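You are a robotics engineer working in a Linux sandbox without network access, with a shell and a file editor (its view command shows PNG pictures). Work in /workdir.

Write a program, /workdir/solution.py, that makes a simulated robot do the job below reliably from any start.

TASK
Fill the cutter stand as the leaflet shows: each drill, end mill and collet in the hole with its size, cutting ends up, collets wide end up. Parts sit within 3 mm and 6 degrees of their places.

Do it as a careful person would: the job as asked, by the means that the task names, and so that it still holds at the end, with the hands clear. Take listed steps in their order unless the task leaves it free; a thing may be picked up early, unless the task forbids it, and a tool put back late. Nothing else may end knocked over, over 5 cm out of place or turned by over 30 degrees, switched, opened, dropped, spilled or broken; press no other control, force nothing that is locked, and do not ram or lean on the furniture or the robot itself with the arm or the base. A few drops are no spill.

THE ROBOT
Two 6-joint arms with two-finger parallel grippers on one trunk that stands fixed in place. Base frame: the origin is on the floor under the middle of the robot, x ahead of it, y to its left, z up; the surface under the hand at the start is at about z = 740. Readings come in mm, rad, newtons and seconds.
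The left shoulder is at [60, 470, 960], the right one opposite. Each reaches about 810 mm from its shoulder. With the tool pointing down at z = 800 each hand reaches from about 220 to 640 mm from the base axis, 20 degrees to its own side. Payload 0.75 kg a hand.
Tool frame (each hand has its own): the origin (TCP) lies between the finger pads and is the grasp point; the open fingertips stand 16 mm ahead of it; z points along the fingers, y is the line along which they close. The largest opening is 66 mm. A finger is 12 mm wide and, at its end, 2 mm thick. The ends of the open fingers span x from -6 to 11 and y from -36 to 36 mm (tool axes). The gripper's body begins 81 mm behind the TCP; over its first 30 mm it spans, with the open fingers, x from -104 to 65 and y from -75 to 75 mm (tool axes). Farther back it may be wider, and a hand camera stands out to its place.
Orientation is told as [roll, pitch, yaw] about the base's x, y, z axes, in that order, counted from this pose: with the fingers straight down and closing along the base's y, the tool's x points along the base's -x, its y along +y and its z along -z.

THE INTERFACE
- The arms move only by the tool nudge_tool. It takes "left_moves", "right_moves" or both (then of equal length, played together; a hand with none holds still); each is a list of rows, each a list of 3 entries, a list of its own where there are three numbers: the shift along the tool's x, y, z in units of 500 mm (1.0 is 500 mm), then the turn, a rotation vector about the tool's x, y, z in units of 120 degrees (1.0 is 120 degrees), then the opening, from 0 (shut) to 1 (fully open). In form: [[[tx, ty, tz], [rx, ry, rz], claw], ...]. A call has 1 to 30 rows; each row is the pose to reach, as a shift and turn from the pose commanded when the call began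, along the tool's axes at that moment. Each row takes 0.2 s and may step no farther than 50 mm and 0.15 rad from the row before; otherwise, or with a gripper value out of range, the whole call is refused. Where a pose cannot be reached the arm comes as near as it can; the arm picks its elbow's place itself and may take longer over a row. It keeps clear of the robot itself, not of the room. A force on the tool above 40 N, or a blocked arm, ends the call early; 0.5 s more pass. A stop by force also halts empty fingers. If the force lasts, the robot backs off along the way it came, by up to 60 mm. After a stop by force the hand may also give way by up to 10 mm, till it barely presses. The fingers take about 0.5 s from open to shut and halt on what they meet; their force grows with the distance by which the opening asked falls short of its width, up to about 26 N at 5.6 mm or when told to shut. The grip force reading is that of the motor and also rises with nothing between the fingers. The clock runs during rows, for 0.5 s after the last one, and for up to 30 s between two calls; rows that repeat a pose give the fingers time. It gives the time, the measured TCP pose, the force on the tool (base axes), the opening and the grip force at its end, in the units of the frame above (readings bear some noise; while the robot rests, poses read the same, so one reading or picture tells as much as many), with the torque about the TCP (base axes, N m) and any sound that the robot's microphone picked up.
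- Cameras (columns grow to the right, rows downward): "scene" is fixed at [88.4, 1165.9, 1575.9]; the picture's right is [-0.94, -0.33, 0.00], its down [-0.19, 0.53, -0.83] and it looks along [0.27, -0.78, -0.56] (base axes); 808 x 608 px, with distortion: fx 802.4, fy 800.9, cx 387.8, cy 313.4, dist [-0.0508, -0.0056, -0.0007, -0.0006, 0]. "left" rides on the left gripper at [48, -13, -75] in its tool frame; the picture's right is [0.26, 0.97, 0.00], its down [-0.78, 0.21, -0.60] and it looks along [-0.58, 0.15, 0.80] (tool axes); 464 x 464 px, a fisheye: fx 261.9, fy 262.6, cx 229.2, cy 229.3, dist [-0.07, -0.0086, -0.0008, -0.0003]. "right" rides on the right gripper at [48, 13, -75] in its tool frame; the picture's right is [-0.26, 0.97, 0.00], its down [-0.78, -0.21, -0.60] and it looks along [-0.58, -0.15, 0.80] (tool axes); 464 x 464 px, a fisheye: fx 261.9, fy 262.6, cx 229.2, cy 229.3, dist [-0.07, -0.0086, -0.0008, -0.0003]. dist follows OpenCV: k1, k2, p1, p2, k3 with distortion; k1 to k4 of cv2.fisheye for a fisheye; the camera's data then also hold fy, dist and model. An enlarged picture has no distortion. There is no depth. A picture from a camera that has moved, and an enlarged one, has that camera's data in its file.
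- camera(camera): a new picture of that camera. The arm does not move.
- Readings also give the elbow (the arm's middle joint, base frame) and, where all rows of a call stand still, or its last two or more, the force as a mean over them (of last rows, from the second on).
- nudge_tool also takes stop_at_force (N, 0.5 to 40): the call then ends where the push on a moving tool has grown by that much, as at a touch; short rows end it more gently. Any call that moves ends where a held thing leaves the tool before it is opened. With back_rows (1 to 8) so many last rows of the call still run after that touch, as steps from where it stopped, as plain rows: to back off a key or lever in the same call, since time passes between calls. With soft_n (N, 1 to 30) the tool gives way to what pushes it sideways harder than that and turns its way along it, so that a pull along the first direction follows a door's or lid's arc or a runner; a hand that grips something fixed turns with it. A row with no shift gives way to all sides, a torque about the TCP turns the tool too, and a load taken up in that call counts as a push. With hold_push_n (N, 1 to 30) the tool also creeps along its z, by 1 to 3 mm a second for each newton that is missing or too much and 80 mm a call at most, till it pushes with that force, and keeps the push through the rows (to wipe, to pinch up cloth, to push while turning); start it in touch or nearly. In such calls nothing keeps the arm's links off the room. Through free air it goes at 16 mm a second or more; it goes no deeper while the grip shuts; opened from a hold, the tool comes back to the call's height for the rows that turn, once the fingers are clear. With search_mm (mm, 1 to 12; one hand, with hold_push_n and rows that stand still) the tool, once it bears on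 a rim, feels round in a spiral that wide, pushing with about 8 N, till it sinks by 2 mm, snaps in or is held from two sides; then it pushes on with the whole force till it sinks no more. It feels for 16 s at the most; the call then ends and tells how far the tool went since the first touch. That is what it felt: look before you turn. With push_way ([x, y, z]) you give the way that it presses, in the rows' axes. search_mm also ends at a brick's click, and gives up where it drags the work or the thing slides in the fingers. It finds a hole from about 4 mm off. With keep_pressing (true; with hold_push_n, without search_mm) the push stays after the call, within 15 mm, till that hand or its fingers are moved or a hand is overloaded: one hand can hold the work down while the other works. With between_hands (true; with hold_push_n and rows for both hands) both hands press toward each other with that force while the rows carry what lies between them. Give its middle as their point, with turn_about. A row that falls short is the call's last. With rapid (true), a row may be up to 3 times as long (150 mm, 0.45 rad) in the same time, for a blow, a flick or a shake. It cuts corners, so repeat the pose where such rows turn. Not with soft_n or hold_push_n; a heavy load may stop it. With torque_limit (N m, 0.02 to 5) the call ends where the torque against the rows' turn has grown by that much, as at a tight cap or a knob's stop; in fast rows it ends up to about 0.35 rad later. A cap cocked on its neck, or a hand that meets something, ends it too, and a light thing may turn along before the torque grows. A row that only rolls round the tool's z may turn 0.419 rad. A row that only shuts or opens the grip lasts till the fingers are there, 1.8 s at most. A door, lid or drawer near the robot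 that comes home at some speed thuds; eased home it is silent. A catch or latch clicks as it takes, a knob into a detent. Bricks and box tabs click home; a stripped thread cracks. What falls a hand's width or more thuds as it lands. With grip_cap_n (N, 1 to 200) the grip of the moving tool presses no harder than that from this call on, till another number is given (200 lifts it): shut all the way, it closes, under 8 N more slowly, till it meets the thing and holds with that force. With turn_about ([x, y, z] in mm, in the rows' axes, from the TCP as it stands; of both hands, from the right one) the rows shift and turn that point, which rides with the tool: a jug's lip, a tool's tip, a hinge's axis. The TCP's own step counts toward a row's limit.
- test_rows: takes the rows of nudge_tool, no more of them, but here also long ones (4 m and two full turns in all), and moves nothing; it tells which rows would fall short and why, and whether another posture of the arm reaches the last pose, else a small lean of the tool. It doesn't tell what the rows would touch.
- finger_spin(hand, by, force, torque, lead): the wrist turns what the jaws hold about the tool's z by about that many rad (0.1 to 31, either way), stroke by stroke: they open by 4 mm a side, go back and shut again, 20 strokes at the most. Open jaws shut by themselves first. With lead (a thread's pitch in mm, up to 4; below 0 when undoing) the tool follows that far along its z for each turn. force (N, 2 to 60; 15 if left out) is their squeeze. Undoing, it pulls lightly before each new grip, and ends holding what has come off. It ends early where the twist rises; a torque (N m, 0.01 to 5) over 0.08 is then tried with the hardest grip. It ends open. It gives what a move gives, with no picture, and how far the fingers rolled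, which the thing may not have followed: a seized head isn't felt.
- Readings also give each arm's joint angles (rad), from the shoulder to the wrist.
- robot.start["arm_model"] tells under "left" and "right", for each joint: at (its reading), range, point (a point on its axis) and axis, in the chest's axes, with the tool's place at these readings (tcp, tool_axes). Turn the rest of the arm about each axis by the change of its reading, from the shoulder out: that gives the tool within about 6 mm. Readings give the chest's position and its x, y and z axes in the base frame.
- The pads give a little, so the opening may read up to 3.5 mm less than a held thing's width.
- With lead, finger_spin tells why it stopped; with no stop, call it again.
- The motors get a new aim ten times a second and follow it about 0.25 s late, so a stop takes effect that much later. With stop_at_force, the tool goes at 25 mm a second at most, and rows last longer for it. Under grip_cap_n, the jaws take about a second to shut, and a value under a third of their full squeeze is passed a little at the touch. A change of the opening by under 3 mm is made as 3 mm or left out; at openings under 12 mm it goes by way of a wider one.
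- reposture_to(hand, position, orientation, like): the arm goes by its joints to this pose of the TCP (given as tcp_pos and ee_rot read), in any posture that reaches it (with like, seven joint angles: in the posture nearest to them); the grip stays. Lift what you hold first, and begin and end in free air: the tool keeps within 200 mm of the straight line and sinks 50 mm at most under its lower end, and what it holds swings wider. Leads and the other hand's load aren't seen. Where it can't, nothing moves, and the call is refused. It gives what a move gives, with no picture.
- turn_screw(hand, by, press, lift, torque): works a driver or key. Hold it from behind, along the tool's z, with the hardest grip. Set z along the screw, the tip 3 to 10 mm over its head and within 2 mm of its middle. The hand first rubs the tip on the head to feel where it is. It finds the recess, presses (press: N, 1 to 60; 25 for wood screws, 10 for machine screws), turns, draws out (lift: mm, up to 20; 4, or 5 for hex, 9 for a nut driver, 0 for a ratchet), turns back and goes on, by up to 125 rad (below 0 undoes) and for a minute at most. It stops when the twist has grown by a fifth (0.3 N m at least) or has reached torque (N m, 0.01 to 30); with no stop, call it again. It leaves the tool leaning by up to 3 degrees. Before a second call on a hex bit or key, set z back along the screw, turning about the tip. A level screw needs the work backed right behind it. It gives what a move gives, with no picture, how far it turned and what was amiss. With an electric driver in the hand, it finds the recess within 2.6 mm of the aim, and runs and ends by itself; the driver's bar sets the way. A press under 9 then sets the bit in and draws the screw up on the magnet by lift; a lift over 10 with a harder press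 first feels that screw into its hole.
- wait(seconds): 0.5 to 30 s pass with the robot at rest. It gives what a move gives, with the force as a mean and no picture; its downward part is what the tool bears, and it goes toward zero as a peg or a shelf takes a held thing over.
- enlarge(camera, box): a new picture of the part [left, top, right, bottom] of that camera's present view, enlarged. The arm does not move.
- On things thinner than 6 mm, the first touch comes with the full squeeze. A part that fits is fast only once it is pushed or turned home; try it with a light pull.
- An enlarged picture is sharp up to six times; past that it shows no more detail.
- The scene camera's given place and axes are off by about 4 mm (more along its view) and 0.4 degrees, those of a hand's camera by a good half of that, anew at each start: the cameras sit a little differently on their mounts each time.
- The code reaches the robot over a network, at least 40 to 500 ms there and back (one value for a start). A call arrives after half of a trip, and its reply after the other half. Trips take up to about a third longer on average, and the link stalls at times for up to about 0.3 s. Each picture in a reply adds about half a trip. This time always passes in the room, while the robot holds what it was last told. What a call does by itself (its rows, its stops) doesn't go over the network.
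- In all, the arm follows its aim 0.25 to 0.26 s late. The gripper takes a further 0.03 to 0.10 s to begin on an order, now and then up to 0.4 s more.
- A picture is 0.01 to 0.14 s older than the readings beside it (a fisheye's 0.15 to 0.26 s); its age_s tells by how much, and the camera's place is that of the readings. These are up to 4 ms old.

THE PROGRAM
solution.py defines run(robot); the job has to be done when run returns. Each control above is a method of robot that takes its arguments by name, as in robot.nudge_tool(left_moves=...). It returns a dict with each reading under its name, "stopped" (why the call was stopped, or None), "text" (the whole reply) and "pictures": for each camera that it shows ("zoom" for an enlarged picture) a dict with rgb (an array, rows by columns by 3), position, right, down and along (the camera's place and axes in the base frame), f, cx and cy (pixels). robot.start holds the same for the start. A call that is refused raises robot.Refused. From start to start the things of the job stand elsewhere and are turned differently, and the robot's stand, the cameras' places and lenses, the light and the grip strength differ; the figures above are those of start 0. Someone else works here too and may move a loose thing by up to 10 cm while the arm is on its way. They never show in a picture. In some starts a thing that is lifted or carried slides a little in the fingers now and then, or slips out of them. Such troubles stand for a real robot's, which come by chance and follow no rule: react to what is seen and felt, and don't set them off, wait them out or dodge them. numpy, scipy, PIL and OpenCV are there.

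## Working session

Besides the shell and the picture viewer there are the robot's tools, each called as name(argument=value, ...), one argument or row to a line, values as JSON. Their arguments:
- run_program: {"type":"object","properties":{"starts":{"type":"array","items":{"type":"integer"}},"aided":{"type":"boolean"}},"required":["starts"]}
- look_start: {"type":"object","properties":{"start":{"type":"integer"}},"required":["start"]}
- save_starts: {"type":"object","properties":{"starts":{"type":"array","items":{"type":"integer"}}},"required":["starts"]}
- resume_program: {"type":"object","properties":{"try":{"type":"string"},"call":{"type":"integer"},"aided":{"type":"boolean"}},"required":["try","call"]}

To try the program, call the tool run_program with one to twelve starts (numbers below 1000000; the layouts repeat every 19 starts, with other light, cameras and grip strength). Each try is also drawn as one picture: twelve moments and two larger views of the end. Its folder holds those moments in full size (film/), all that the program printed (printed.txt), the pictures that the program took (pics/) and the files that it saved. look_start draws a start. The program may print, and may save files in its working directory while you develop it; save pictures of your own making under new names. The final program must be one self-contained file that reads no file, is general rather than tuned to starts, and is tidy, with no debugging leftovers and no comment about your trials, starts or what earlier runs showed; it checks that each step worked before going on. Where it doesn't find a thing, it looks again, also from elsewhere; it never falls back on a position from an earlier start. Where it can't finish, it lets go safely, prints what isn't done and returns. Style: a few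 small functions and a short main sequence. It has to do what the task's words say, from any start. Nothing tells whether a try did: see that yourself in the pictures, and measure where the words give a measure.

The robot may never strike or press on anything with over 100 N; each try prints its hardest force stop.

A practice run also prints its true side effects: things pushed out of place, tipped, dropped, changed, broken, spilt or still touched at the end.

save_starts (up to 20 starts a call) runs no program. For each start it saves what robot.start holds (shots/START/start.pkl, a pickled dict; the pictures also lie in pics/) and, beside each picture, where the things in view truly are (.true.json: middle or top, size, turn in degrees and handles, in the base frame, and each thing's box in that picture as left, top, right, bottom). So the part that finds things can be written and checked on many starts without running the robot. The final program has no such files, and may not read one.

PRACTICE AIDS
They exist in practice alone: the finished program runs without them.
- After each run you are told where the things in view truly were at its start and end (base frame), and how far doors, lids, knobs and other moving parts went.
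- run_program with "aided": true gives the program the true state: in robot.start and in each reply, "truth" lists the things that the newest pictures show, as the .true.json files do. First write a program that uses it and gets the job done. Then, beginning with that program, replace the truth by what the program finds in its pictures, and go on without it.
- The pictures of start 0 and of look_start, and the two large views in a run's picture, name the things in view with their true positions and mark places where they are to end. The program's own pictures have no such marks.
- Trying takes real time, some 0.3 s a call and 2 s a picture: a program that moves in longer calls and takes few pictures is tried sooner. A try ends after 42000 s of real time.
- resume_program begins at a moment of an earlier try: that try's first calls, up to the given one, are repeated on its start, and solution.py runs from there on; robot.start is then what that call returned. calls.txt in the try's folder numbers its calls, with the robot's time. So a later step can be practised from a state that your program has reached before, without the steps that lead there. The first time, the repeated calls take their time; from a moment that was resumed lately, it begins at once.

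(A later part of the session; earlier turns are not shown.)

View /workdir/v/a.png

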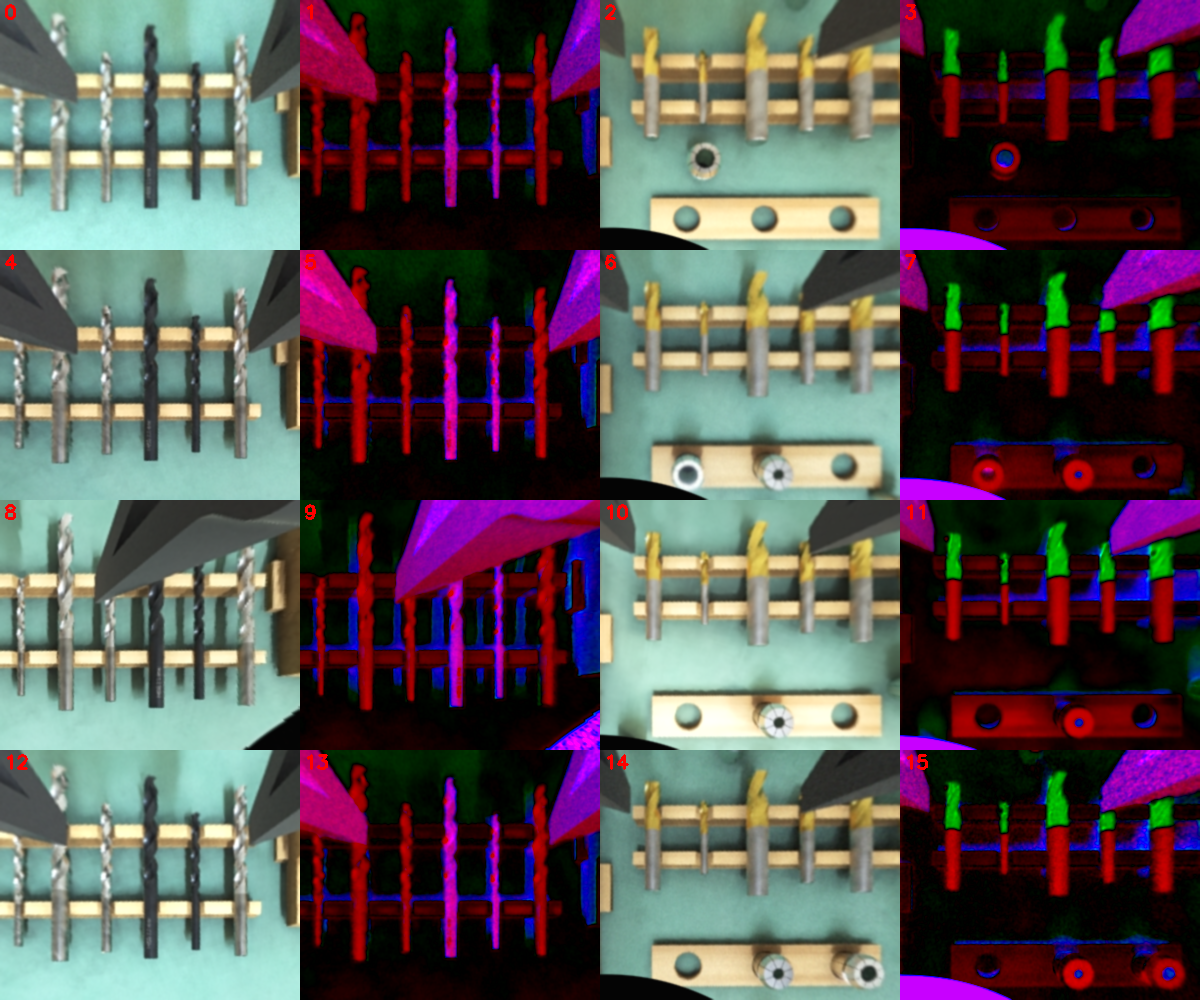

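```bash
cd /workdir; wc -l src/*.py; cat src/10_head.py src/20_geometry.py src/30_pictures.py
```

```text
   35 src/10_head.py
   18 src/15_glyphs.py
  114 src/20_geometry.py
  110 src/30_pictures.py
   30 src/32_board.py
   86 src/35_room.py
  244 src/40_arm.py
  107 src/45_outline.py
  104 src/50_plan.py
   45 src/55_setup.py
  131 src/60_steps.py
 1024 total
"""Fill the cutter stand as its leaflet shows: drills, then end mills, then collets.

Lengths are in mm. Places are told in the stand's frame: its origin is under the stand's middle,
on the mat, with x toward the drills' row, y toward the small sizes and z up.
"""
import functools
from dataclasses import dataclass

import cv2
import numpy as np
from scipy.optimize import least_squares
from scipy.spatial.transform import Rotation

MAX_OPENING = 66.0
MAT_HEIGHT = 754.0

# The parts, named by kind and size, and the stand's holes
DRILL, MILL, COLLET = "drill", "end mill", "collet"
HOLES = {**{(DRILL, 6 + i): np.array([57.0, 111 - 37 * i, 50]) for i in range(7)},
         **{(MILL, 6 + 2 * i): np.array([7.0, 105 - 42 * i, 36]) for i in range(6)},
         **{(COLLET, 6 + 2 * i): np.array([-43.0, 105 - 42 * i, 22]) for i in range(6)}}
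HOLE_DEPTH = {DRILL: 30.5, MILL: 20.5, COLLET: 14.0}
LENGTHS = dict(zip(HOLES, [93, 109, 117, 125, 133, 142, 151, 57, 63, 72, 83, 87, 92] + [34] * 6))
COLLET_RADIUS = 13.0
LABEL_OFFSET = np.array([-23.0, 0, 0])

# The board and what is fixed to it, as boxes (lowest corner, highest corner)
MAT = np.array([[-190, -405, -14], [130, 407, 0]], float)
STEPS = np.array([[[x, -135, 0], [x + 50, 135, top]] for x, top in ((-75, 22), (-25, 36), (25, 50))], float)
RAILS = {DRILL: np.array([[[x - 5, 162, 0], [x + 5, 405, 18]] for x in (-62.5, -2.5)]),
         MILL: np.array([[[x - 5, -399, 0], [x + 5, -167, 18]] for x in (21.5, 57.5)])}
TRAYS = np.array([[[x - 18, -372, 0], [x + 18, -179, 7]] for x in (-129, -64)], float)
CLEATS = np.array([[[-20, y - 5, 0], [20, y + 5, 10]] for y in (-141, 141)]
                  + [[[-86, y - 20, 0], [-76, y + 20, 10]] for y in (-75, 75)], float)
WOOD = np.vstack([STEPS, *RAILS.values(), TRAYS, CLEATS])


# ---------------------------------------------------------------- geometry

EX, EY, EZ = np.eye(3)


def unit(v):
    return v / np.linalg.norm(v, axis=-1, keepdims=True)


def turn(axis, angle=1.0):
    """Rotation matrices for one or many rotation vectors axis * angle."""
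    vectors = np.asarray(angle, float)[..., None] * axis
    return Rotation.from_rotvec(vectors.reshape(-1, 3)).as_matrix().reshape(vectors.shape + (3,))


def turn_of(R):
    return Rotation.from_matrix(R).as_rotvec()


def pose(R, p):
    R, p = np.asarray(R, float), np.asarray(p, float)
    T = np.zeros(np.broadcast_shapes(R.shape[:-2], p.shape[:-1]) + (4, 4))
    T[..., :3, :3], T[..., :3, 3], T[..., 3, 3] = R, p, 1
    return T


def inverse(T):
    return np.linalg.inv(T)


def apply(T, points):
    """Points carried by a pose; many poses give one set of points each."""
    points = np.asarray(points, float)
    if points.ndim == 1:
        return T[..., :3, :3] @ points + T[..., :3, 3]
    return points @ np.swapaxes(T[..., :3, :3], -1, -2) + T[..., None, :3, 3]


def shifted(T, by):
    return pose(T[..., :3, :3], T[..., :3, 3] + by)


def drawn_back(T, by):
    return shifted(T, -by * T[..., :3, 2])


def between(A, B, share):
    """Poses on the straight way from A to B."""
    R = turn(turn_of(B[:3, :3] @ A[:3, :3].T), share) @ A[:3, :3]
    return pose(R, A[:3, 3] + np.asarray(share)[..., None] * (B[:3, 3] - A[:3, 3]))


def facing(yaw, tilt, roll=0.0):
    """Tool axes (degrees): fingers down, rolled, tilted toward the heading yaw."""
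    yaw, tilt, roll = np.radians(np.broadcast_arrays(yaw, tilt, roll))
    return turn(EZ, yaw) @ turn(EY, -tilt) @ turn(EZ, roll) @ np.diag([-1.0, 1, -1])


def choices(*ranges):
    return [a.ravel() for a in np.meshgrid(*ranges, indexing="ij")]


# ---------------------------------------------------------------- kinematics
# Joints: waist, shoulder and elbow pitch, forearm roll, wrist bend, tool roll.

TOOL_AXES = np.array([[0, 0, 1], [0, 1, 0], [-1, 0, 0.0]])


def link_axes(q):
    upper = turn(EZ, q[..., 0]) @ turn(EY, q[..., 1])
    fore = upper @ turn(EY, q[..., 2])
    rolled = fore @ turn(EX, q[..., 3])
    return upper, fore, rolled, rolled @ turn(EY, q[..., 4]) @ turn(EX, q[..., 5])


def forward(links, q):
    """The tool's pose as seen from the shoulder."""
    upper, fore, _, hand = link_axes(q)
    return pose(hand @ TOOL_AXES,
                links[0] * upper[..., 0] + links[1] * fore[..., 0] + links[2] * hand[..., 0])


def backward(links, T):
    """Joint angles, elbow up; a pose out of reach gives a straight elbow."""
    wrist = T[..., :3, 3] - links[2] * T[..., :3, 2]
    far = np.linalg.norm(wrist, axis=-1)
    elbow = np.arccos(np.clip((far**2 - links[0]**2 - links[1]**2) / (2 * links[0] * links[1]), -1, 1))
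    waist = np.arctan2(wrist[..., 1], wrist[..., 0])
    shoulder = -np.arcsin(wrist[..., 2] / far) - np.arctan2(
        links[1] * np.sin(elbow), links[0] + links[1] * np.cos(elbow))
    fore = turn(EZ, waist) @ turn(EY, shoulder + elbow)
    W = np.swapaxes(fore, -1, -2) @ T[..., :3, :3] @ TOOL_AXES.T
    return np.stack([waist, shoulder, elbow, np.arctan2(W[..., 1, 0], -W[..., 2, 0]),
                     np.arccos(np.clip(W[..., 0, 0], -1, 1)), np.arctan2(W[..., 0, 1], W[..., 0, 2])], -1)


def weight_torque(q):
    """Roughly what the arm's own weight does to each joint, in N m."""
    upper, fore, rolled, hand = link_axes(q)
    m3 = 0.9 * (90 * hand[..., 0] + 15 * hand[..., 2])
    m2 = m3 + 420 * fore[..., 0]
    m1 = m2 + 686 * upper[..., 0]
    pairs = [(m1, EZ), (m1, upper[..., 1]), (m2, upper[..., 1]),
             (m3, fore[..., 0]), (m3, rolled[..., 1]), (m3, hand[..., 0])]
    return np.stack([(np.cross(m, -9.81e-3 * EZ) * axis).sum(-1) for m, axis in pairs], -1)


def joint_room(q):
    """How far (rad) the joints stay from their limits and from a straight elbow or wrist."""
    low = np.array([-2.6, -2.9, 0.2, -2.9, 0.25, -2.95])
    high = np.array([2.6, -0.17, 2.8, 2.9, 2.15, 2.95])
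    return np.minimum(q - low, high - q).min(-1)


# ---------------------------------------------------------------- pictures

def camera_pose(picture):
    axes = np.array([picture["right"], picture["down"], picture["along"]]).T
    return pose(Rotation.from_matrix(axes).as_matrix(), picture["position"])


class View:
    """A picture with its lens and the place of its camera."""

    def __init__(self, picture, place):
        self.lens, self.place = picture, place
        self.rgb = picture["rgb"].astype(np.float32)
        self.centre = np.array([picture["cx"], picture["cy"]])
        self.focal = np.array([picture["f"], picture.get("fy", picture["f"])])

    def pixels(self, points):
        return project(self.lens, apply(inverse(self.place), points))

    def rays(self, pixels):
        """Unit directions, in the camera's axes, of a hand camera's pixels."""
        xy = (pixels - self.centre) / self.focal
        if self.lens.get("model") == "fisheye":
            xy = cv2.fisheye.undistortPoints(xy.reshape(-1, 1, 2), np.eye(3), np.array(self.lens["dist"]))
            xy = xy.reshape(pixels.shape)
        return unit(np.concatenate([xy, np.ones_like(xy[..., :1])], -1))

    def sample(self, points, image=None):
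        """The picture's values at a 2-d array of points in the room."""
        uv = self.pixels(points).astype(np.float32)
        return cv2.remap(self.rgb if image is None else image, uv[..., 0], uv[..., 1], cv2.INTER_LINEAR)

    def shows(self, points, border=4):
        uv, size = self.pixels(points), np.array(self.rgb.shape[1::-1])
        inside = ((uv > border) & (uv < size - 1 - border)).all(-1)
        if self.lens.get("model") == "fisheye":
            inside &= np.linalg.norm(uv - self.centre, axis=-1) < 0.53 * size[0]
        return inside


def project(lens, points):
    """Pixels of points given in the camera's axes."""
    xy, depth = points[..., :2], points[..., 2:]
    k = lens.get("dist")
    if lens.get("model") == "fisheye":
        r = np.linalg.norm(xy, axis=-1, keepdims=True) + 1e-9
        a = np.minimum(np.arctan2(r, depth), 1.5)
        xy = xy / r * a * (1 + k[0] * a**2 + k[1] * a**4 + k[2] * a**6 + k[3] * a**8)
    else:
        xy = np.clip(xy / np.maximum(depth, 1e-3), -1.8, 1.8)
        if k is not None:
            r2 = (xy**2).sum(-1, keepdims=True)
            xy = xy * (1 + k[0] * r2 + k[1] * r2**2)
    return xy * [lens["f"], lens.get("fy", lens["f"])] + [lens["cx"], lens["cy"]]


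def patch(centre, rows, columns, step):
    """A level grid of points as seen from above: rows run toward -x, columns toward -y."""
    x, y = np.meshgrid((rows / 2 - 0.5 - np.arange(rows)) * step,
                       (columns / 2 - 0.5 - np.arange(columns)) * step, indexing="ij")
    return np.dstack([x, y, 0 * x]) + centre


def vertex(a, b, c):
    """Where the parabola through three evenly spaced values peaks, from the middle one."""
    return np.clip(0.5 * (a - c) / np.minimum(a - 2 * b + c, -1e-9), -1, 1)


def best_match(image, template):
    """The template's shift from the image's middle (pixels, up and left) and its score."""
    score = np.nan_to_num(cv2.matchTemplate(image, template, cv2.TM_CCOEFF_NORMED))
    i, j = np.unravel_index(score[1:-1, 1:-1].argmax(), np.array(score.shape) - 2) + np.array([1, 1])
    found = np.array([i + vertex(*score[i - 1:i + 2, j]), j + vertex(*score[i, j - 1:j + 2])])
    return (np.array(score.shape) - 1) / 2 - found, score[i, j]


@functools.cache
def label_image(size, blur):
    text = str(size)
    ink = np.zeros((32, 10 + 20 * len(text)), np.float32)
    for i, digit in enumerate(text):
        rows = [f"{int(GLYPHS[digit][k:k + 5], 16):020b}" for k in range(0, 140, 5)]
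        left = 5 + 19.2 * i + 0.4 * (len(text) - 1)
        ink += cv2.warpAffine(np.array([list(map(int, r)) for r in rows], np.float32),
                              np.float32([[1, 0, left], [0, 1, 2]]), ink.shape[::-1])
    return cv2.GaussianBlur(1 - ink, (0, 0), blur)


def find_labels(view, reach):
    """The stand's size labels, sought within reach (mm): their places and where they appear."""
    red, pairs = np.ascontiguousarray(view.rgb[..., 0]), []
    for (_, size), hole in HOLES.items():
        place = hole + LABEL_OFFSET
        blur = 1.6 * np.linalg.norm(view.place[:3, 3] - place) / view.focal[0]
        template = label_image(size, round(float(np.clip(blur, 1, 2.4)), 1))
        if view.shows(place, 12) and unit(view.place[:3, 3] - place)[2] > 0.3:
            grid = patch(place, *(np.array(template.shape) + 4 * round(reach)), 0.5)
            shift, score = best_match(view.sample(grid, red), template)
            if score > 0.72:
                pairs.append((place, place + np.append(shift / 2, 0)))
    if not pairs:
        return np.zeros((0, 3)), np.zeros((0, 3))
    places, seen = np.array(pairs).transpose(1, 0, 2)
    shift = seen - places
    allowed = 0.8 + 0.004 * reach * np.linalg.norm(places[:, None] - places, axis=2)
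    agree = np.linalg.norm(shift[:, None] - shift, axis=2) < allowed
    keep = agree[agree.sum(1).argmax()]
    return places[keep], seen[keep]
```

```bash
cd /workdir; cat src/32_board.py src/35_room.py src/40_arm.py
```

```text
# ---------------------------------------------------------------- finding the board

def greenness(rgb):
    """About 1 on the mat, 0 on grey things and -1 on wood."""
    return (rgb[..., 1] - rgb[..., 0]) / (rgb[..., 1] + rgb[..., 0] + 12) / 0.14


def within(points, boxes, margin=0.0):
    """Whether points lie over any of the boxes."""
    xy, boxes = points[..., None, :2], np.reshape(boxes, (-1, 2, 3))
    return ((xy > boxes[:, 0, :2] - margin) & (xy < boxes[:, 1, :2] + margin)).all(-1).any(-1)


def find_board(view):
    """The stand's rough pose in the view's frame, from the mat's outline and the wood on it, and a score."""
    step, top = 5.0, STEPS[1, 1, 2]
    room = patch([520, 50, MAT_HEIGHT], 340, 380, step)
    low, high = (np.clip(greenness(view.sample(grid)), -1, 1) * view.shows(grid) for grid in (room, room + top * EZ))
    green, wood = np.float32(low > 0.45), np.float32(high < -0.45)
    best = (0, np.eye(4))
    for yaw in np.radians(np.arange(-45, 46, 1.5)):
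        grid = patch([0, 0, 0], 181, 201, step) @ turn(EZ, yaw)
        mat = within(grid, MAT) & ~within(grid, WOOD)
        score = (cv2.matchTemplate(green, np.float32(mat * 2 - 1), cv2.TM_CCORR)
                 + cv2.matchTemplate(wood, np.float32(within(grid, STEPS)), cv2.TM_CCORR)) / mat.sum()
        i, j = np.unravel_index(score.argmax(), score.shape)
        best = max(best, (score[i, j], pose(turn(EZ, yaw), room[i + 90, j + 100])), key=lambda b: b[0])
    return best[1], best[0]


# ---------------------------------------------------------------- parts and free room

class Trouble(Exception):
    """A step did not work; it may be tried again after a new look."""


@dataclass(eq=False)
class Part:
    kind: str
    size: int
    ends: np.ndarray = None  # middles of its foot and its top; None while its place is not known
    seated: bool = False

    def __str__(self):
        return f"{self.size} mm {self.kind}"

    @property
    def hole(self):
        return HOLES[self.kind, self.size]

    @property
    def length(self):
        return LENGTHS[self.kind, self.size]

    @property
    def radius(self):
        return COLLET_RADIUS if self.kind == COLLET else self.size / 2

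    def lying(self, foot, axis):
        return np.array([foot, foot + self.length * axis])

    def home(self):
        return self.lying(self.hole - HOLE_DEPTH[self.kind] * EZ, EZ)


def axis_of(ends):
    return unit(ends[1] - ends[0])


@functools.cache
def hand_balls(sign, opening):
    """Balls (x, y, z, radius) that fill the fingers, the body, the cameras and the wrist."""
    balls = []
    for back in (1.5, 4, 7, 11, 16, 22, 29, 38, 49, 62, 78):
        half, r = 5.0 + 0.3 * back, min(1.0 + 0.21 * back, 14)
        for x in np.linspace(r - half, half - r, 4 if back < 12 else 3 if back < 30 else 2):
            balls += [(x, side * (opening / 2 + 0.05 * back + r), 16 - back, r) for side in (-1, 1)]
    balls += [(x, y, -90, 14) for x in (-27, -5, 17) for y in np.linspace(-63, 63, 7)]
    balls += [(53, -13 * sign, -82, 17), (35, -13 * sign, -92, 14)]
    balls += [(x, y, -117, 27) for x in (-55, -76, -97) for y in (-14, 14)]
    return np.array(balls + [(0, 0, z, 42) for z in (-130, -165, -200)], float)


def rod_balls(ends, radius):
    count = int(np.linalg.norm(ends[1] - ends[0]) / max(radius, 5)) + 1
    inset = radius * axis_of(ends)
    return np.c_[np.linspace(ends[0] + inset, ends[1] - inset, count), np.full(count, radius)]


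def box_distance(points, boxes):
    p = points[..., None, :]
    return np.linalg.norm(np.maximum(np.maximum(boxes[:, 0] - p, p - boxes[:, 1]), 0), axis=-1).min(-1)


def rod_distance(points, ends, radius):
    offset, axis = points - ends.mean(0), axis_of(ends)
    along = offset @ axis
    across = np.sqrt(np.maximum((offset**2).sum(-1) - along**2, 0))
    return np.hypot(np.maximum(np.abs(along) - np.linalg.norm(ends[1] - ends[0]) / 2, 0),
                    np.maximum(across - radius, 0))


def ball_gap(points, radii, balls):
    return (np.linalg.norm(points[..., None, :] - balls[:, :3], axis=-1) - balls[:, 3]).min(-1) - radii


def clearance(T, balls, rods):
    """The least gap between balls that ride on the poses T and the table, board, leaflet and rods."""
    p = apply(T, balls[:, :3])
    leaflet = np.maximum.reduce([0.9 * (138 + 0.48 * (p[..., 2] + 14) - p[..., 0]),
                                 np.abs(p[..., 1]) - 240, p[..., 2] - 290])
    gaps = [p[..., 2] - MAT[0, 2], box_distance(p, np.vstack([WOOD, [MAT]])), leaflet]
    gaps += [rod_distance(p, ends, radius) for ends, radius in rods]
    return (np.min(gaps, axis=0) - balls[:, 3]).min(-1)


# ---------------------------------------------------------------- an arm

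# Spread of an arm's errors: shoulder shift and turn, joint zeros, joint flex, camera shift and turn.
ERROR_SPREAD = np.array([20, 20, 5, 0.004, 0.004, 0.05] + [1e-6, 0.02, 0.02, 0.04, 0.04, 0.04]
                        + [1e-6, 0.001, 0.002, 0.006, 0.006, 0.006] + [2.5, 2.5, 3.5, 0.004, 0.004, 0.004])
FRICTION_BAND = np.array([0.006, 0.012, 0.0068, 0.005, 0.0045, 0.005])
LAG_NOISE = np.array([0.0012, 0.0015, 0.002, 0.006, 0.003, 0.006])


class Arm:
    """One arm with its camera. Poses are true ones in the stand's frame, by a model fitted on the labels."""

    def __init__(self, robot, side, parts):
        self.robot, self.side, self.parts, self.reply = robot, side, parts, robot.start
        self.sign = 1 if side == "left" else -1
        model = robot.start["arm_model"][side]
        points = np.array([model["point"][i] for i in (1, 3, 5)] + [model["tcp"]])
        self.links = np.linalg.norm(np.diff(points, axis=0), axis=1)
        self.shoulder = pose(np.eye(3), points[0] + np.round(robot.start["chest position"]))
        self.base = np.eye(4)
        self.errors = np.zeros(len(ERROR_SPREAD))
        self.mount, self.sightings = None, []
        self.command, self.opening = self.joints(), MAX_OPENING
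        self.lag = np.array([0 * FRICTION_BAND, FRICTION_BAND]).T
        self.lag_doubt = np.array([np.diag([0.006**2, (band / 4) ** 2]) for band in FRICTION_BAND])
        self.other = None
        self.held, self.grasp = None, None  # the part in the fingers and its ends in the tool's frame

    # What the readings mean

    def reading(self, name):
        return self.reply[f"{self.side}_{name}"]

    def read_pose(self):
        R = Rotation.from_euler("xyz", self.reading("ee_rot")).as_matrix()
        return pose(R @ facing(0, 0), self.reading("tcp_pos"))

    def joints(self):
        return backward(self.links, inverse(self.shoulder) @ self.read_pose())

    def root(self, errors):
        return self.base @ self.shoulder @ pose(turn(errors[3:6]), errors[:3])

    def tool(self, q=None, errors=None):
        """Where the tool truly is at these joint readings."""
        q = self.joints() if q is None else q
        e = self.errors if errors is None else errors
        return self.root(e) @ forward(self.links, q + e[6:12] + e[12:18] * weight_torque(q))

    def eye(self, errors=None):
        """The camera's pose in the tool's frame."""
        e = self.errors if errors is None else errors
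        return self.mount @ pose(turn(e[21:24]), e[18:21])

    def solve(self, T):
        """The joint readings at which the tool truly has this pose."""
        q = backward(self.links, inverse(self.root(self.errors)) @ T) - self.errors[6:12]
        return q - self.errors[12:18] * weight_torque(q)

    def refit(self):
        """Fit the arm's errors to all labels that its camera has seen."""
        q = np.array([s[0] for s in self.sightings])
        which = np.concatenate([[i] * len(s[1]) for i, s in enumerate(self.sightings)])
        places, rays = (np.vstack([s[k] for s in self.sightings]) for k in (1, 2))

        def misfit(x):
            errors = x * ERROR_SPREAD
            cameras = inverse(self.tool(q, errors) @ self.eye(errors))[which]
            miss = np.cross(rays, apply(cameras, places[:, None])[:, 0]).ravel() / 0.5
            return np.append(miss / (1 + miss**2 / 4) ** 0.25, x)

        self.errors = least_squares(misfit, self.errors / ERROR_SPREAD, method="lm", xtol=1e-4).x * ERROR_SPREAD

    # Looking

    def look(self):
        """A picture from the hand at rest."""
        self.reply = self.robot.wait(seconds=0.5)
        return self.view_of(self.robot.camera(camera=self.side)["pictures"][self.side])

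    def zoom(self, points, least=80):
        """An enlarged picture of some points in the room."""
        lens = self.robot.start["pictures"][self.side]
        uv = project(lens, apply(inverse(self.tool() @ self.eye()), points))
        half = np.clip(np.ptp(uv, axis=0).max() / 2, least / 2, 150)
        middle = np.clip((uv.min(0) + uv.max(0)) / 2, half, np.array(lens["rgb"].shape[1::-1]) - half)
        box = [int(v) for v in (*(middle - half), *(middle + half))]
        return self.view_of(self.robot.enlarge(camera=self.side, box=box)["pictures"]["zoom"])

    def view_of(self, picture):
        if self.mount is None:
            self.mount = inverse(self.read_pose()) @ camera_pose(picture)
        q = backward(self.links, inverse(self.shoulder) @ camera_pose(picture) @ inverse(self.mount))
        view = View(picture, self.tool(q) @ self.eye())
        view.q = q
        return view

    def learn(self, view, reaches=(3,), least=3):
        """Improve the model with the labels in a view; tells whether there were enough."""
        known, errors = self.sightings, self.errors
        for reach in reaches:
            places, seen = find_labels(view, reach)
            if len(places) < least:
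                self.sightings, self.errors = known, errors
                break
            self.sightings = known + [(view.q, places, unit(apply(inverse(view.place), seen)))]
            self.refit()
            view.place = self.tool(view.q) @ self.eye()
        return self.sightings is not known

    # Free room

    def balls(self, opening=None):
        hand = hand_balls(self.sign, round(self.opening if opening is None else opening))
        return hand if self.held is None else np.vstack([hand, rod_balls(self.grasp, self.held.radius)])

    def obstacles(self, but=None):
        """The parts that lie or stand about, as rods."""
        return [(p.ends, p.radius) for p in self.parts
                if p.ends is not None and p not in (but, self.held, self.other.held)]

    def gap_to_other(self, T, balls):
        theirs, place = self.other.balls(), self.other.tool()
        if np.linalg.norm(T[..., :3, 3] - place[:3, 3], axis=-1).min() > 450:
            return np.full(T.shape[:-2], np.inf)
        theirs = np.c_[apply(place, theirs[:, :3]), theirs[:, 3]]
        return ball_gap(apply(T, balls[:, :3]), balls[:, 3], theirs).min(-1)

    def leeway(self, q):
        T, balls = self.tool(q), self.balls()
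        return np.minimum(clearance(T, balls, self.obstacles()), self.gap_to_other(T, balls))

    def is_free(self, start, end, margin):
        """Whether the way by the joints keeps the margin, or near its ends nearly as much room as they have."""
        far = np.linalg.norm(np.diff(self.tool(np.array([start, end]))[:, :3, 3], axis=0))
        far += 150 * np.abs(end - start).max()
        share = np.linspace(0, 1, int(far / 20) + 4)
        gaps = self.leeway(start + share[:, None] * (end - start))
        needed = np.minimum(gaps[0] - 1 + 0.08 * far * share, gaps[-1] - 1 + 0.08 * far * (1 - share))
        return (gaps >= np.minimum(needed, margin)).all()

    def route(self, T, margin):
        """The shortest free way to a pose, as joint readings, by way of raised poses where need be."""
        def raised(T):
            back = unit((self.root(self.errors) - T)[:3, 3] * [1, 1, 0])
            q = self.solve(np.array([shifted(T, up * EZ + far * back) for up, far in (
                (0, 0), (50, 0), (40, 70), (110, 30), (100, 140), (190, 80), (230, 170))]))
            return [q[0], *q[1:][(joint_room(q[1:]) > 0) & (self.leeway(q[1:]) > margin)]]

        outs, ins = raised(self.tool()), raised(T)
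        free_outs = [q for q in outs if q is outs[0] or self.is_free(outs[0], q, margin)]
        free_ins = [q for q in ins if q is ins[0] or self.is_free(q, ins[0], margin)]
        ways = [np.array([outs[0], a, b, ins[0]]) for a in free_outs for b in free_ins]
        for way in sorted(ways, key=lambda w: np.linalg.norm(np.diff(w, axis=0), axis=1).sum()):
            if self.is_free(way[1], way[2], margin):
                return way[1:]
        raise Trouble(f"the {self.side} arm finds no free way")

    # Moving

    def send(self, commands, **options):
        """Run rows of joint commands; a call that stops early raises Trouble."""
        for first in range(0, len(commands), 30):
            chunk = np.array(commands[first:first + 30])
            steps = inverse(forward(self.links, self.command)) @ forward(self.links, chunk)
            rows = [[(T[:3, 3] / 500).tolist(), (np.degrees(turn_of(T[:3, :3])) / 120).tolist(),
                     float(self.opening / MAX_OPENING)] for T in steps]
            self.reply = self.other.reply = self.robot.nudge_tool(**{f"{self.side}_moves": rows}, **options)
            self.command = chunk[-1]
            if self.reply["stopped"]:
                self.command = self.joints() - self.lag[:, 0]
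                self.lag_doubt[:, 0, 0] += 0.008**2
                raise Trouble(f"the {self.side} arm stopped: {self.reply['stopped']}")

    def follow(self, path, in_air=True):
        """Bring the joint readings along a path, leading each joint by what its friction holds back."""
        start = here = self.joints()
        middle, half = self.lag.T
        way, commands = np.zeros(6), []
        self.lag_doubt[:, 0, 0] += (0.004 * np.abs(path[-1] - start).max()) ** 2 + 0.0005**2
        for q in path:
            moves = np.abs(q - here) > 0.0004
            way = np.where(moves, np.sign(q - here), way)
            if not commands:
                commands.append(here - middle + way * half)
            here = np.where(moves, q, here)
            commands.append(here - middle + way * half)
        self.send(self.in_small_steps(commands + commands[-1:] * 2 + [here - middle]))
        if in_air:
            self.learn_lag(way, self.joints() - start, self.joints() - here)

    def in_small_steps(self, commands):
        rows = [self.command]
        for q in commands:
            step = inverse(forward(self.links, rows[-1])) @ forward(self.links, q)
            count = max(np.linalg.norm(step[:3, 3]) / 42, np.linalg.norm(turn_of(step[:3, :3])) / 0.125)
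            rows += list(np.linspace(rows[-1], q, int(count) + 2)[1:])
        return rows[1:]

    def learn_lag(self, way, moved, missed):
        """Update the middle and half width of each joint's friction band."""
        for j in np.flatnonzero(way):
            h = np.array([1, -way[j]])
            if abs(moved[j]) > 0.001 or missed[j] * way[j] < 0:
                gain = self.lag_doubt[j] @ h / (h @ self.lag_doubt[j] @ h + LAG_NOISE[j] ** 2)
                self.lag[j] += gain * missed[j]
                self.lag_doubt[j] -= np.outer(gain, h @ self.lag_doubt[j])

    def swing(self, stops):
        """Go through some joint readings, starting and stopping gently."""
        path = [self.joints()]
        for end in stops:
            start = path[-1]
            poses = forward(self.links, np.linspace(start, end, 9))
            length = np.linalg.norm(np.diff(poses[:, :3, 3], axis=0), axis=1).sum()
            if np.abs(end - start).max() > 0.004:
                count = int(max(length / 26, np.abs(end - start).max() / 0.085)) + 3
                share = 0.5 - 0.5 * np.cos(np.linspace(0, np.pi, count + 1)[1:])
                path += list(start + share[:, None] * (end - start))
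        if len(path) > 1:
            self.follow(path[1:])

    def go(self, T, margin=22.0):
        """Go to a pose, keeping clear of everything known."""
        self.swing(self.route(T, margin))

    def slide(self, T, step=6.0, in_air=True):
        """Go to a pose along a straight line."""
        start = self.tool()
        length = np.linalg.norm((T - start)[:3, 3]) + 150 * np.linalg.norm(turn_of(T[:3, :3] @ start[:3, :3].T))
        count = int(length / step) + 2
        self.follow(self.solve(between(start, T, np.arange(1, count + 1) / count)), in_air)

    def grip(self, opening):
        self.opening = float(np.clip(opening, 0, MAX_OPENING))
        self.send([self.command] * 4)

    def rest_joints(self):
        return backward(self.links, pose(facing(0, 0), [270, 0, 90]))

    def park(self):
        self.go(self.tool(self.rest_joints()))
```

```bash
cd /workdir; cat src/45_outline.py src/50_plan.py src/55_setup.py
```

```text
# ---------------------------------------------------------------- a cutter in the fingers

def edge_strength(profiles, step):
    """How sharply the colour changes along each profile (rows by samples by colours), from 0 to 1."""
    slope = np.linalg.norm(np.gradient(profiles, axis=1), axis=2) / step
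    return slope / (slope + 6)


def straight_edges(view, line, side, across, pixel):
    """The straight edges beside a line of points: each one's offsets at the line's ends, and its strength."""
    step = across[1] - across[0]
    strip = view.sample(line[:, None] + across[:, None] * side)
    strength = edge_strength(strip.reshape(len(line) // 5, 5, -1, 3).mean(1), step / pixel)
    share, slants = np.linspace(-0.5, 0.5, len(strength)), np.arange(-0.8, 0.8, step / np.ptp(across) * 2) * np.ptp(across) / 2
    votes = np.mean([np.interp(across + s * slants[:, None], across, row, 0, 0) for s, row in zip(share, strength)], 0)
    peaks = np.argwhere(votes[1:-1, 1:-1] == cv2.dilate(votes, np.ones((9, 5)))[1:-1, 1:-1]) + 1
    edges = []
    for i, j in peaks[np.argsort(-votes[tuple(peaks.T)])[:12]]:
        middle = across[j] + step * vertex(*votes[i, j - 1:j + 2])
        slant = slants[i] + step * vertex(*votes[i - 1:i + 2, j])
        edges.append((middle + slant * share[[0, -1]], votes[i, j]))
    return edges


def rim_points(eye, ends, radius, angles):
    """Points on that part of a foot's rim which stands out against the background."""
    axis = axis_of(ends)
    side = unit(np.cross(axis, eye - ends[0]))
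    outer = np.cross(side, axis) * np.sign((eye - ends[0]) @ axis)
    angles = np.radians(angles)[:, None]
    return ends[0] + (radius - 0.15) * (np.cos(angles) * outer + np.sin(angles) * side)


class ShankFit:
    """Finds a held cutter in the tool's frame, from its shank's outline and from where it was thought to be."""

    def __init__(self, ends, radius, spread):
        self.prior, self.radius, self.spread = ends, radius, np.array(spread)
        self.reach = (5 * EZ - ends[0]) @ axis_of(ends)
        self.x = np.zeros(5)  # in spreads: shift and lean across the pads; shift, swivel and slide along them
        self.cues = []

    def ends(self, x=None):
        across, lean, shift, swivel, slide = (self.x if x is None else x) * self.spread
        axis = axis_of(self.prior)
        pivot, normal = self.prior[0] + self.reach * axis, np.cross(axis, EY)
        R = turn(swivel * EY + lean * normal)
        return (self.prior + slide * axis - pivot) @ R.T + pivot + across * EY + shift * normal

    def misfit(self, x):
        return np.concatenate([x[:2], x[2:] / (1 + x[2:] ** 2 / 4) ** 0.25] + [cue(x) for cue in self.cues])

    def add(self, cue):
        self.cues.append(cue)
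        self.x = least_squares(self.misfit, self.x).x

    def use_sides(self, view, length, leeway):
        """Take in the shank's two sides, sought within leeway (mm); tells the weaker one's strength."""
        eye, ends = view.place[:3, 3], self.ends()
        axis = axis_of(ends)
        side = unit(np.cross(axis, eye - ends[0]))
        line = ends[0] + np.linspace(2, length, 100)[:, None] * axis
        pixel = 1 / np.linalg.norm(view.pixels(line[50] + side) - view.pixels(line[50]))

        def offsets(x):
            ends = self.ends(x)
            normal = unit(np.cross(axis_of(ends), eye - ends[0]))
            toward = np.cross(normal, axis_of(ends))
            sine = self.radius / ((eye - ends[0]) @ toward)
            planes = [normal * np.sqrt(1 - sine**2) + sign * sine * toward for sign in (-1, 1)]
            return np.concatenate([(eye - line[[2, -3]]) @ n / (side @ n) for n in planes])

        def errors(expected, seen):
            miss = (expected - seen).reshape(2, 2)
            width = miss[1] - miss[0] - WIDTH_BIAS * pixel
            return np.append(miss.mean(0) / 0.4, [width.mean() / WIDTH_SD, (width[1] - width[0]) / WIDTH_SD]) / pixel

        across = np.arange(-leeway, leeway, 0.4 * pixel)
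        left, right = (straight_edges(view, line, side, across + sign * self.radius, pixel) for sign in (-1, 1))
        expected = offsets(self.x)
        slopes = np.array([errors(offsets(self.x + d), offsets(self.x - d)) for d in np.eye(5) / 2]).T
        weight = np.linalg.inv(np.eye(4) + 4 * slopes @ slopes.T)

        def worth(pair):
            miss = errors(expected, np.append(pair[0][0], pair[1][0]))
            return pair[0][1] + pair[1][1] - 0.04 * miss @ weight @ miss

        (a, first), (b, second) = max(((a, b) for a in left for b in right), key=worth)
        self.add(lambda x: errors(offsets(x), np.append(a, b)))
        return min(first, second)

    def use_foot(self, view, leeway):
        """Take in the foot's rim, sought within leeway (mm); tells its strength."""
        eye, axis = view.place[:3, 3], axis_of(self.ends())
        rim = rim_points(eye, self.ends(), self.radius, np.linspace(-60, 60, 25))
        pixel = 1 / np.linalg.norm(view.pixels(rim[12] + axis) - view.pixels(rim[12]))
        along = np.arange(-leeway, leeway, 0.3 * pixel)
        strength = edge_strength(view.sample(rim[:, None] + along[:, None] * axis), 0.3).mean(0)
        best = (strength - 0.15 * (along / leeway) ** 2).argmax()
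        ray = unit(rim[12] + along[best] * axis - eye)
        normal = unit(axis - (axis @ ray) * ray)
        self.add(lambda x: (rim_points(eye, self.ends(x), self.radius, [0]) - eye) @ normal / (0.1 + 0.3 * pixel))
        return strength[best]

WIDTH_BIAS,WIDTH_SD=0.5,1.0


# ---------------------------------------------------------------- choosing grasps and poses

def grasp_of(part, reach, lean, ahead=5.0):
    """A part's ends in the tool's frame: held `reach` from its foot, the fingers leaning toward the foot."""
    axis = -np.array([np.cos(np.radians(lean)), 0, np.sin(np.radians(lean))])
    return part.lying(ahead * EZ - reach * axis, axis)


def frame_of(ends, side):
    x = axis_of(ends)
    z = unit(np.cross(x, side))
    return pose(np.array([x, np.cross(z, x), z]).T, ends[0])


def holding(ends, grasp, spin):
    """The tool poses at which a part so grasped has these ends; spin (degrees) turns the hand round it."""
    axis = axis_of(ends)
    side = EY if abs(axis[2]) > 0.9 else np.cross(EZ, axis)
    return frame_of(ends, side) @ pose(turn(EX, np.radians(spin)), np.zeros(3)) @ inverse(frame_of(grasp, EY))


def rating(arm, stages, opening, enough, but=None):
    """Above 0 where the arm can take all the poses of a move; 1 with room to spare in joints and around."""
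    score = np.min([joint_room(arm.solve(T)) for T in stages], axis=0) / 0.2
    fit = np.flatnonzero(score > 0)
    if len(fit):
        balls, rods = hand_balls(arm.sign, round(opening)), arm.obstacles(but)
        gap = np.min([clearance(T[fit], balls, rods) for T in stages], axis=0) / enough - 0.15
        score[fit] = np.minimum(np.minimum(score[fit], gap), 1) + 0.05 * np.clip(np.minimum(score[fit], gap), 0, 2)
    return score


def pick_opening(part):
    return 2 * part.radius + 13


def release_opening(part):
    return 2 * part.radius + (8 if part.kind == COLLET else 11)


def pick_pose(arm, part, grasp):
    """The best pose for taking a part with this grasp, and its rating."""
    upright = abs(axis_of(part.ends)[2]) > 0.9
    spin = np.arange(-120, 121, 10.0) if upright else np.arange(-30, 31, 5.0)
    T = holding(part.ends, grasp, spin)
    score = rating(arm, [T, shifted(T, 15 * EZ), shifted(T, 40 * EZ)], pick_opening(part), 4.0, part)
    score -= np.abs(spin) * (0.0005 if upright else 0.008)
    return T[score.argmax()], score.max()


def put_pose(arm, part, grasp, ends):
    """The best pose for standing a part so grasped at these ends, and its rating."""
    spin = np.arange(-90, 91, 5.0)
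    T = holding(ends, grasp, spin)
    stages = [T, shifted(T, (HOLE_DEPTH[part.kind] + 14) * EZ), drawn_back(T, 35)]
    score = rating(arm, stages, release_opening(part), 4.0 if part.kind == COLLET else 8.0, part)
    score -= np.abs(spin) * 0.001
    return T[score.argmax()], score.max()


def grasps(part):
    """Grasps with which a part can be stood in its hole."""
    if part.kind == COLLET:
        return [grasp_of(part, 31, 90 - tilt) for tilt in (10, 20, 30, 40, 50)]
    reaches = (44, 50, 56, 62, 70) if part.kind == DRILL else part.length - np.array([7, 12, 18])
    return [grasp_of(part, reach, lean) for reach in reaches for lean in (24, 28, 32, 36, 42)]


def passing_grasps(part):
    """Grasps near a cutter's foot that leave room for the other hand."""
    return [grasp_of(part, part.length / 2 + along, lean, 8.0)
            for along in (-3, -1, 1, 3) for lean in (0, -10, -20, -30)]


def hand_gaps(giver, taker, grasp, turns):
    """The room between the two hands on one part, for each turn (degrees) of the taker round it."""
    T = holding(giver.grasp, grasp, turns)
    balls = hand_balls(taker.sign, round(pick_opening(giver.held)))
    theirs = hand_balls(giver.sign, round(release_opening(giver.held)))
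    stages = T, drawn_back(T, 20), shifted(T, 20 * EZ)
    return np.min([ball_gap(apply(P, balls[:, :3]), balls[:, 3], theirs).min(-1) for P in stages], axis=0)


def meeting(giver, taker, grasp):
    """The giver's pose, and the taker's as seen from the giver, for handing a part over low above the mat."""
    spin = np.arange(0, 360, 15.0)
    offers = holding(giver.grasp, grasp, spin)
    gaps = np.clip(hand_gaps(giver, taker, grasp, spin) / 8 - 0.2, -1, 1)
    middle = np.clip((giver.root(giver.errors) + taker.root(taker.errors))[1, 3] / 2, -100, 100)
    yaw, tilt, roll, x, y, z = choices(giver.sign * np.arange(-110, -19, 15), np.arange(30, 91, 15),
                                       np.arange(-120, 121, 20), [-120], middle + np.array([-60, 0]), [140, 190])
    G = pose(facing(yaw, tilt, roll), np.c_[x, y, z])
    T = G[:, None] @ offers[gaps > 0]
    rooms = [np.minimum(joint_room(arm.solve(P)), joint_room(arm.solve(drawn_back(P, 60))))
             for arm, P in ((giver, G[:, None]), (taker, T))]
    score = np.minimum(np.minimum(*rooms) / 0.3, gaps[gaps > 0]) - (np.abs(roll) / 600 + z / 500)[:, None]
    for i, k in zip(*np.unravel_index(np.argsort(-score, axis=None)[:300], score.shape)):
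        if min(rooms[0][i, 0], rooms[1][i, k]) > 0 and all(
                clearance(np.array([P, drawn_back(P, 60)]), arm.balls(), arm.obstacles()).min() > 28
                for arm, P in ((giver, G[i]), (taker, T[i, k]))):
            return G[i], offers[gaps > 0][k]
    raise Trouble("the hands cannot meet")


# ---------------------------------------------------------------- getting to know the place

def locate_board(robot, arms):
    """Move the arms out of the view and find the board in the scene camera's picture."""
    for arm in arms:
        arm.swing([arm.solve(shifted(arm.tool(), max(0, 1060 - arm.tool()[2, 3]) * EZ)), arm.rest_joints()])
    for _ in range(3):
        picture = robot.camera(camera="scene")["pictures"]["scene"]
        stand, score = find_board(View(picture, camera_pose(picture)))
        if score > 0.4:
            for arm in arms:
                arm.base = inverse(stand)
            return
    raise Trouble("the board is not to be seen")


def label_views(arm, count):
    """Poses that look at the stand from postures as unlike each other as can be."""
    yaw, tilt, roll, y, height = choices(np.arange(-70, 71, 20), [-20, 0, 20, 40], [-30, 0, 30], [-70, 0, 70], [120, 180])
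    R = facing(yaw, tilt, roll)
    sight = R @ [0.05, 0, 1]
    T = pose(R, np.c_[0 * y - 20, y, 0 * y + 36] + sight / np.minimum(sight[:, 2:], -0.3) * height[:, None])
    q = arm.solve(T)
    fit = (joint_room(q) > 0.15) & (T[:, 0, 3] < 20) & (np.abs(q[:, 3]) < 1.7) & (np.abs(q[:, 5]) < 2.2)
    fit[fit] = clearance(T[fit], arm.balls(), []) > 45
    plain = np.abs(tilt - 10) + np.abs(roll) + 0.3 * np.abs(yaw) + 0.1 * np.abs(y) - 0.2 * height
    T, q, chosen = T[fit], q[fit], [plain[fit].argmin()]
    while len(chosen) < count:
        chosen.append(np.linalg.norm((q[:, None] - q[chosen]) * [2, 2, 1, 1, 1, 0.7], axis=2).min(1).argmax())
    return T[chosen]


def calibrate(arm):
    """Learn from the stand's labels where the hand truly is when the motors tell a pose."""
    for T in label_views(arm, 14):
        arm.go(T, margin=40)
        view = arm.look()
        if not (len(arm.sightings) > 2 and arm.learn(view, (8, 3), 5)):
            arm.learn(view, (32, 8, 3), 6)
        if len(arm.sightings) == 9:
            return
    if len(arm.sightings) < 6:
        raise Trouble(f"the {arm.side} hand cannot read the stand's labels")
```

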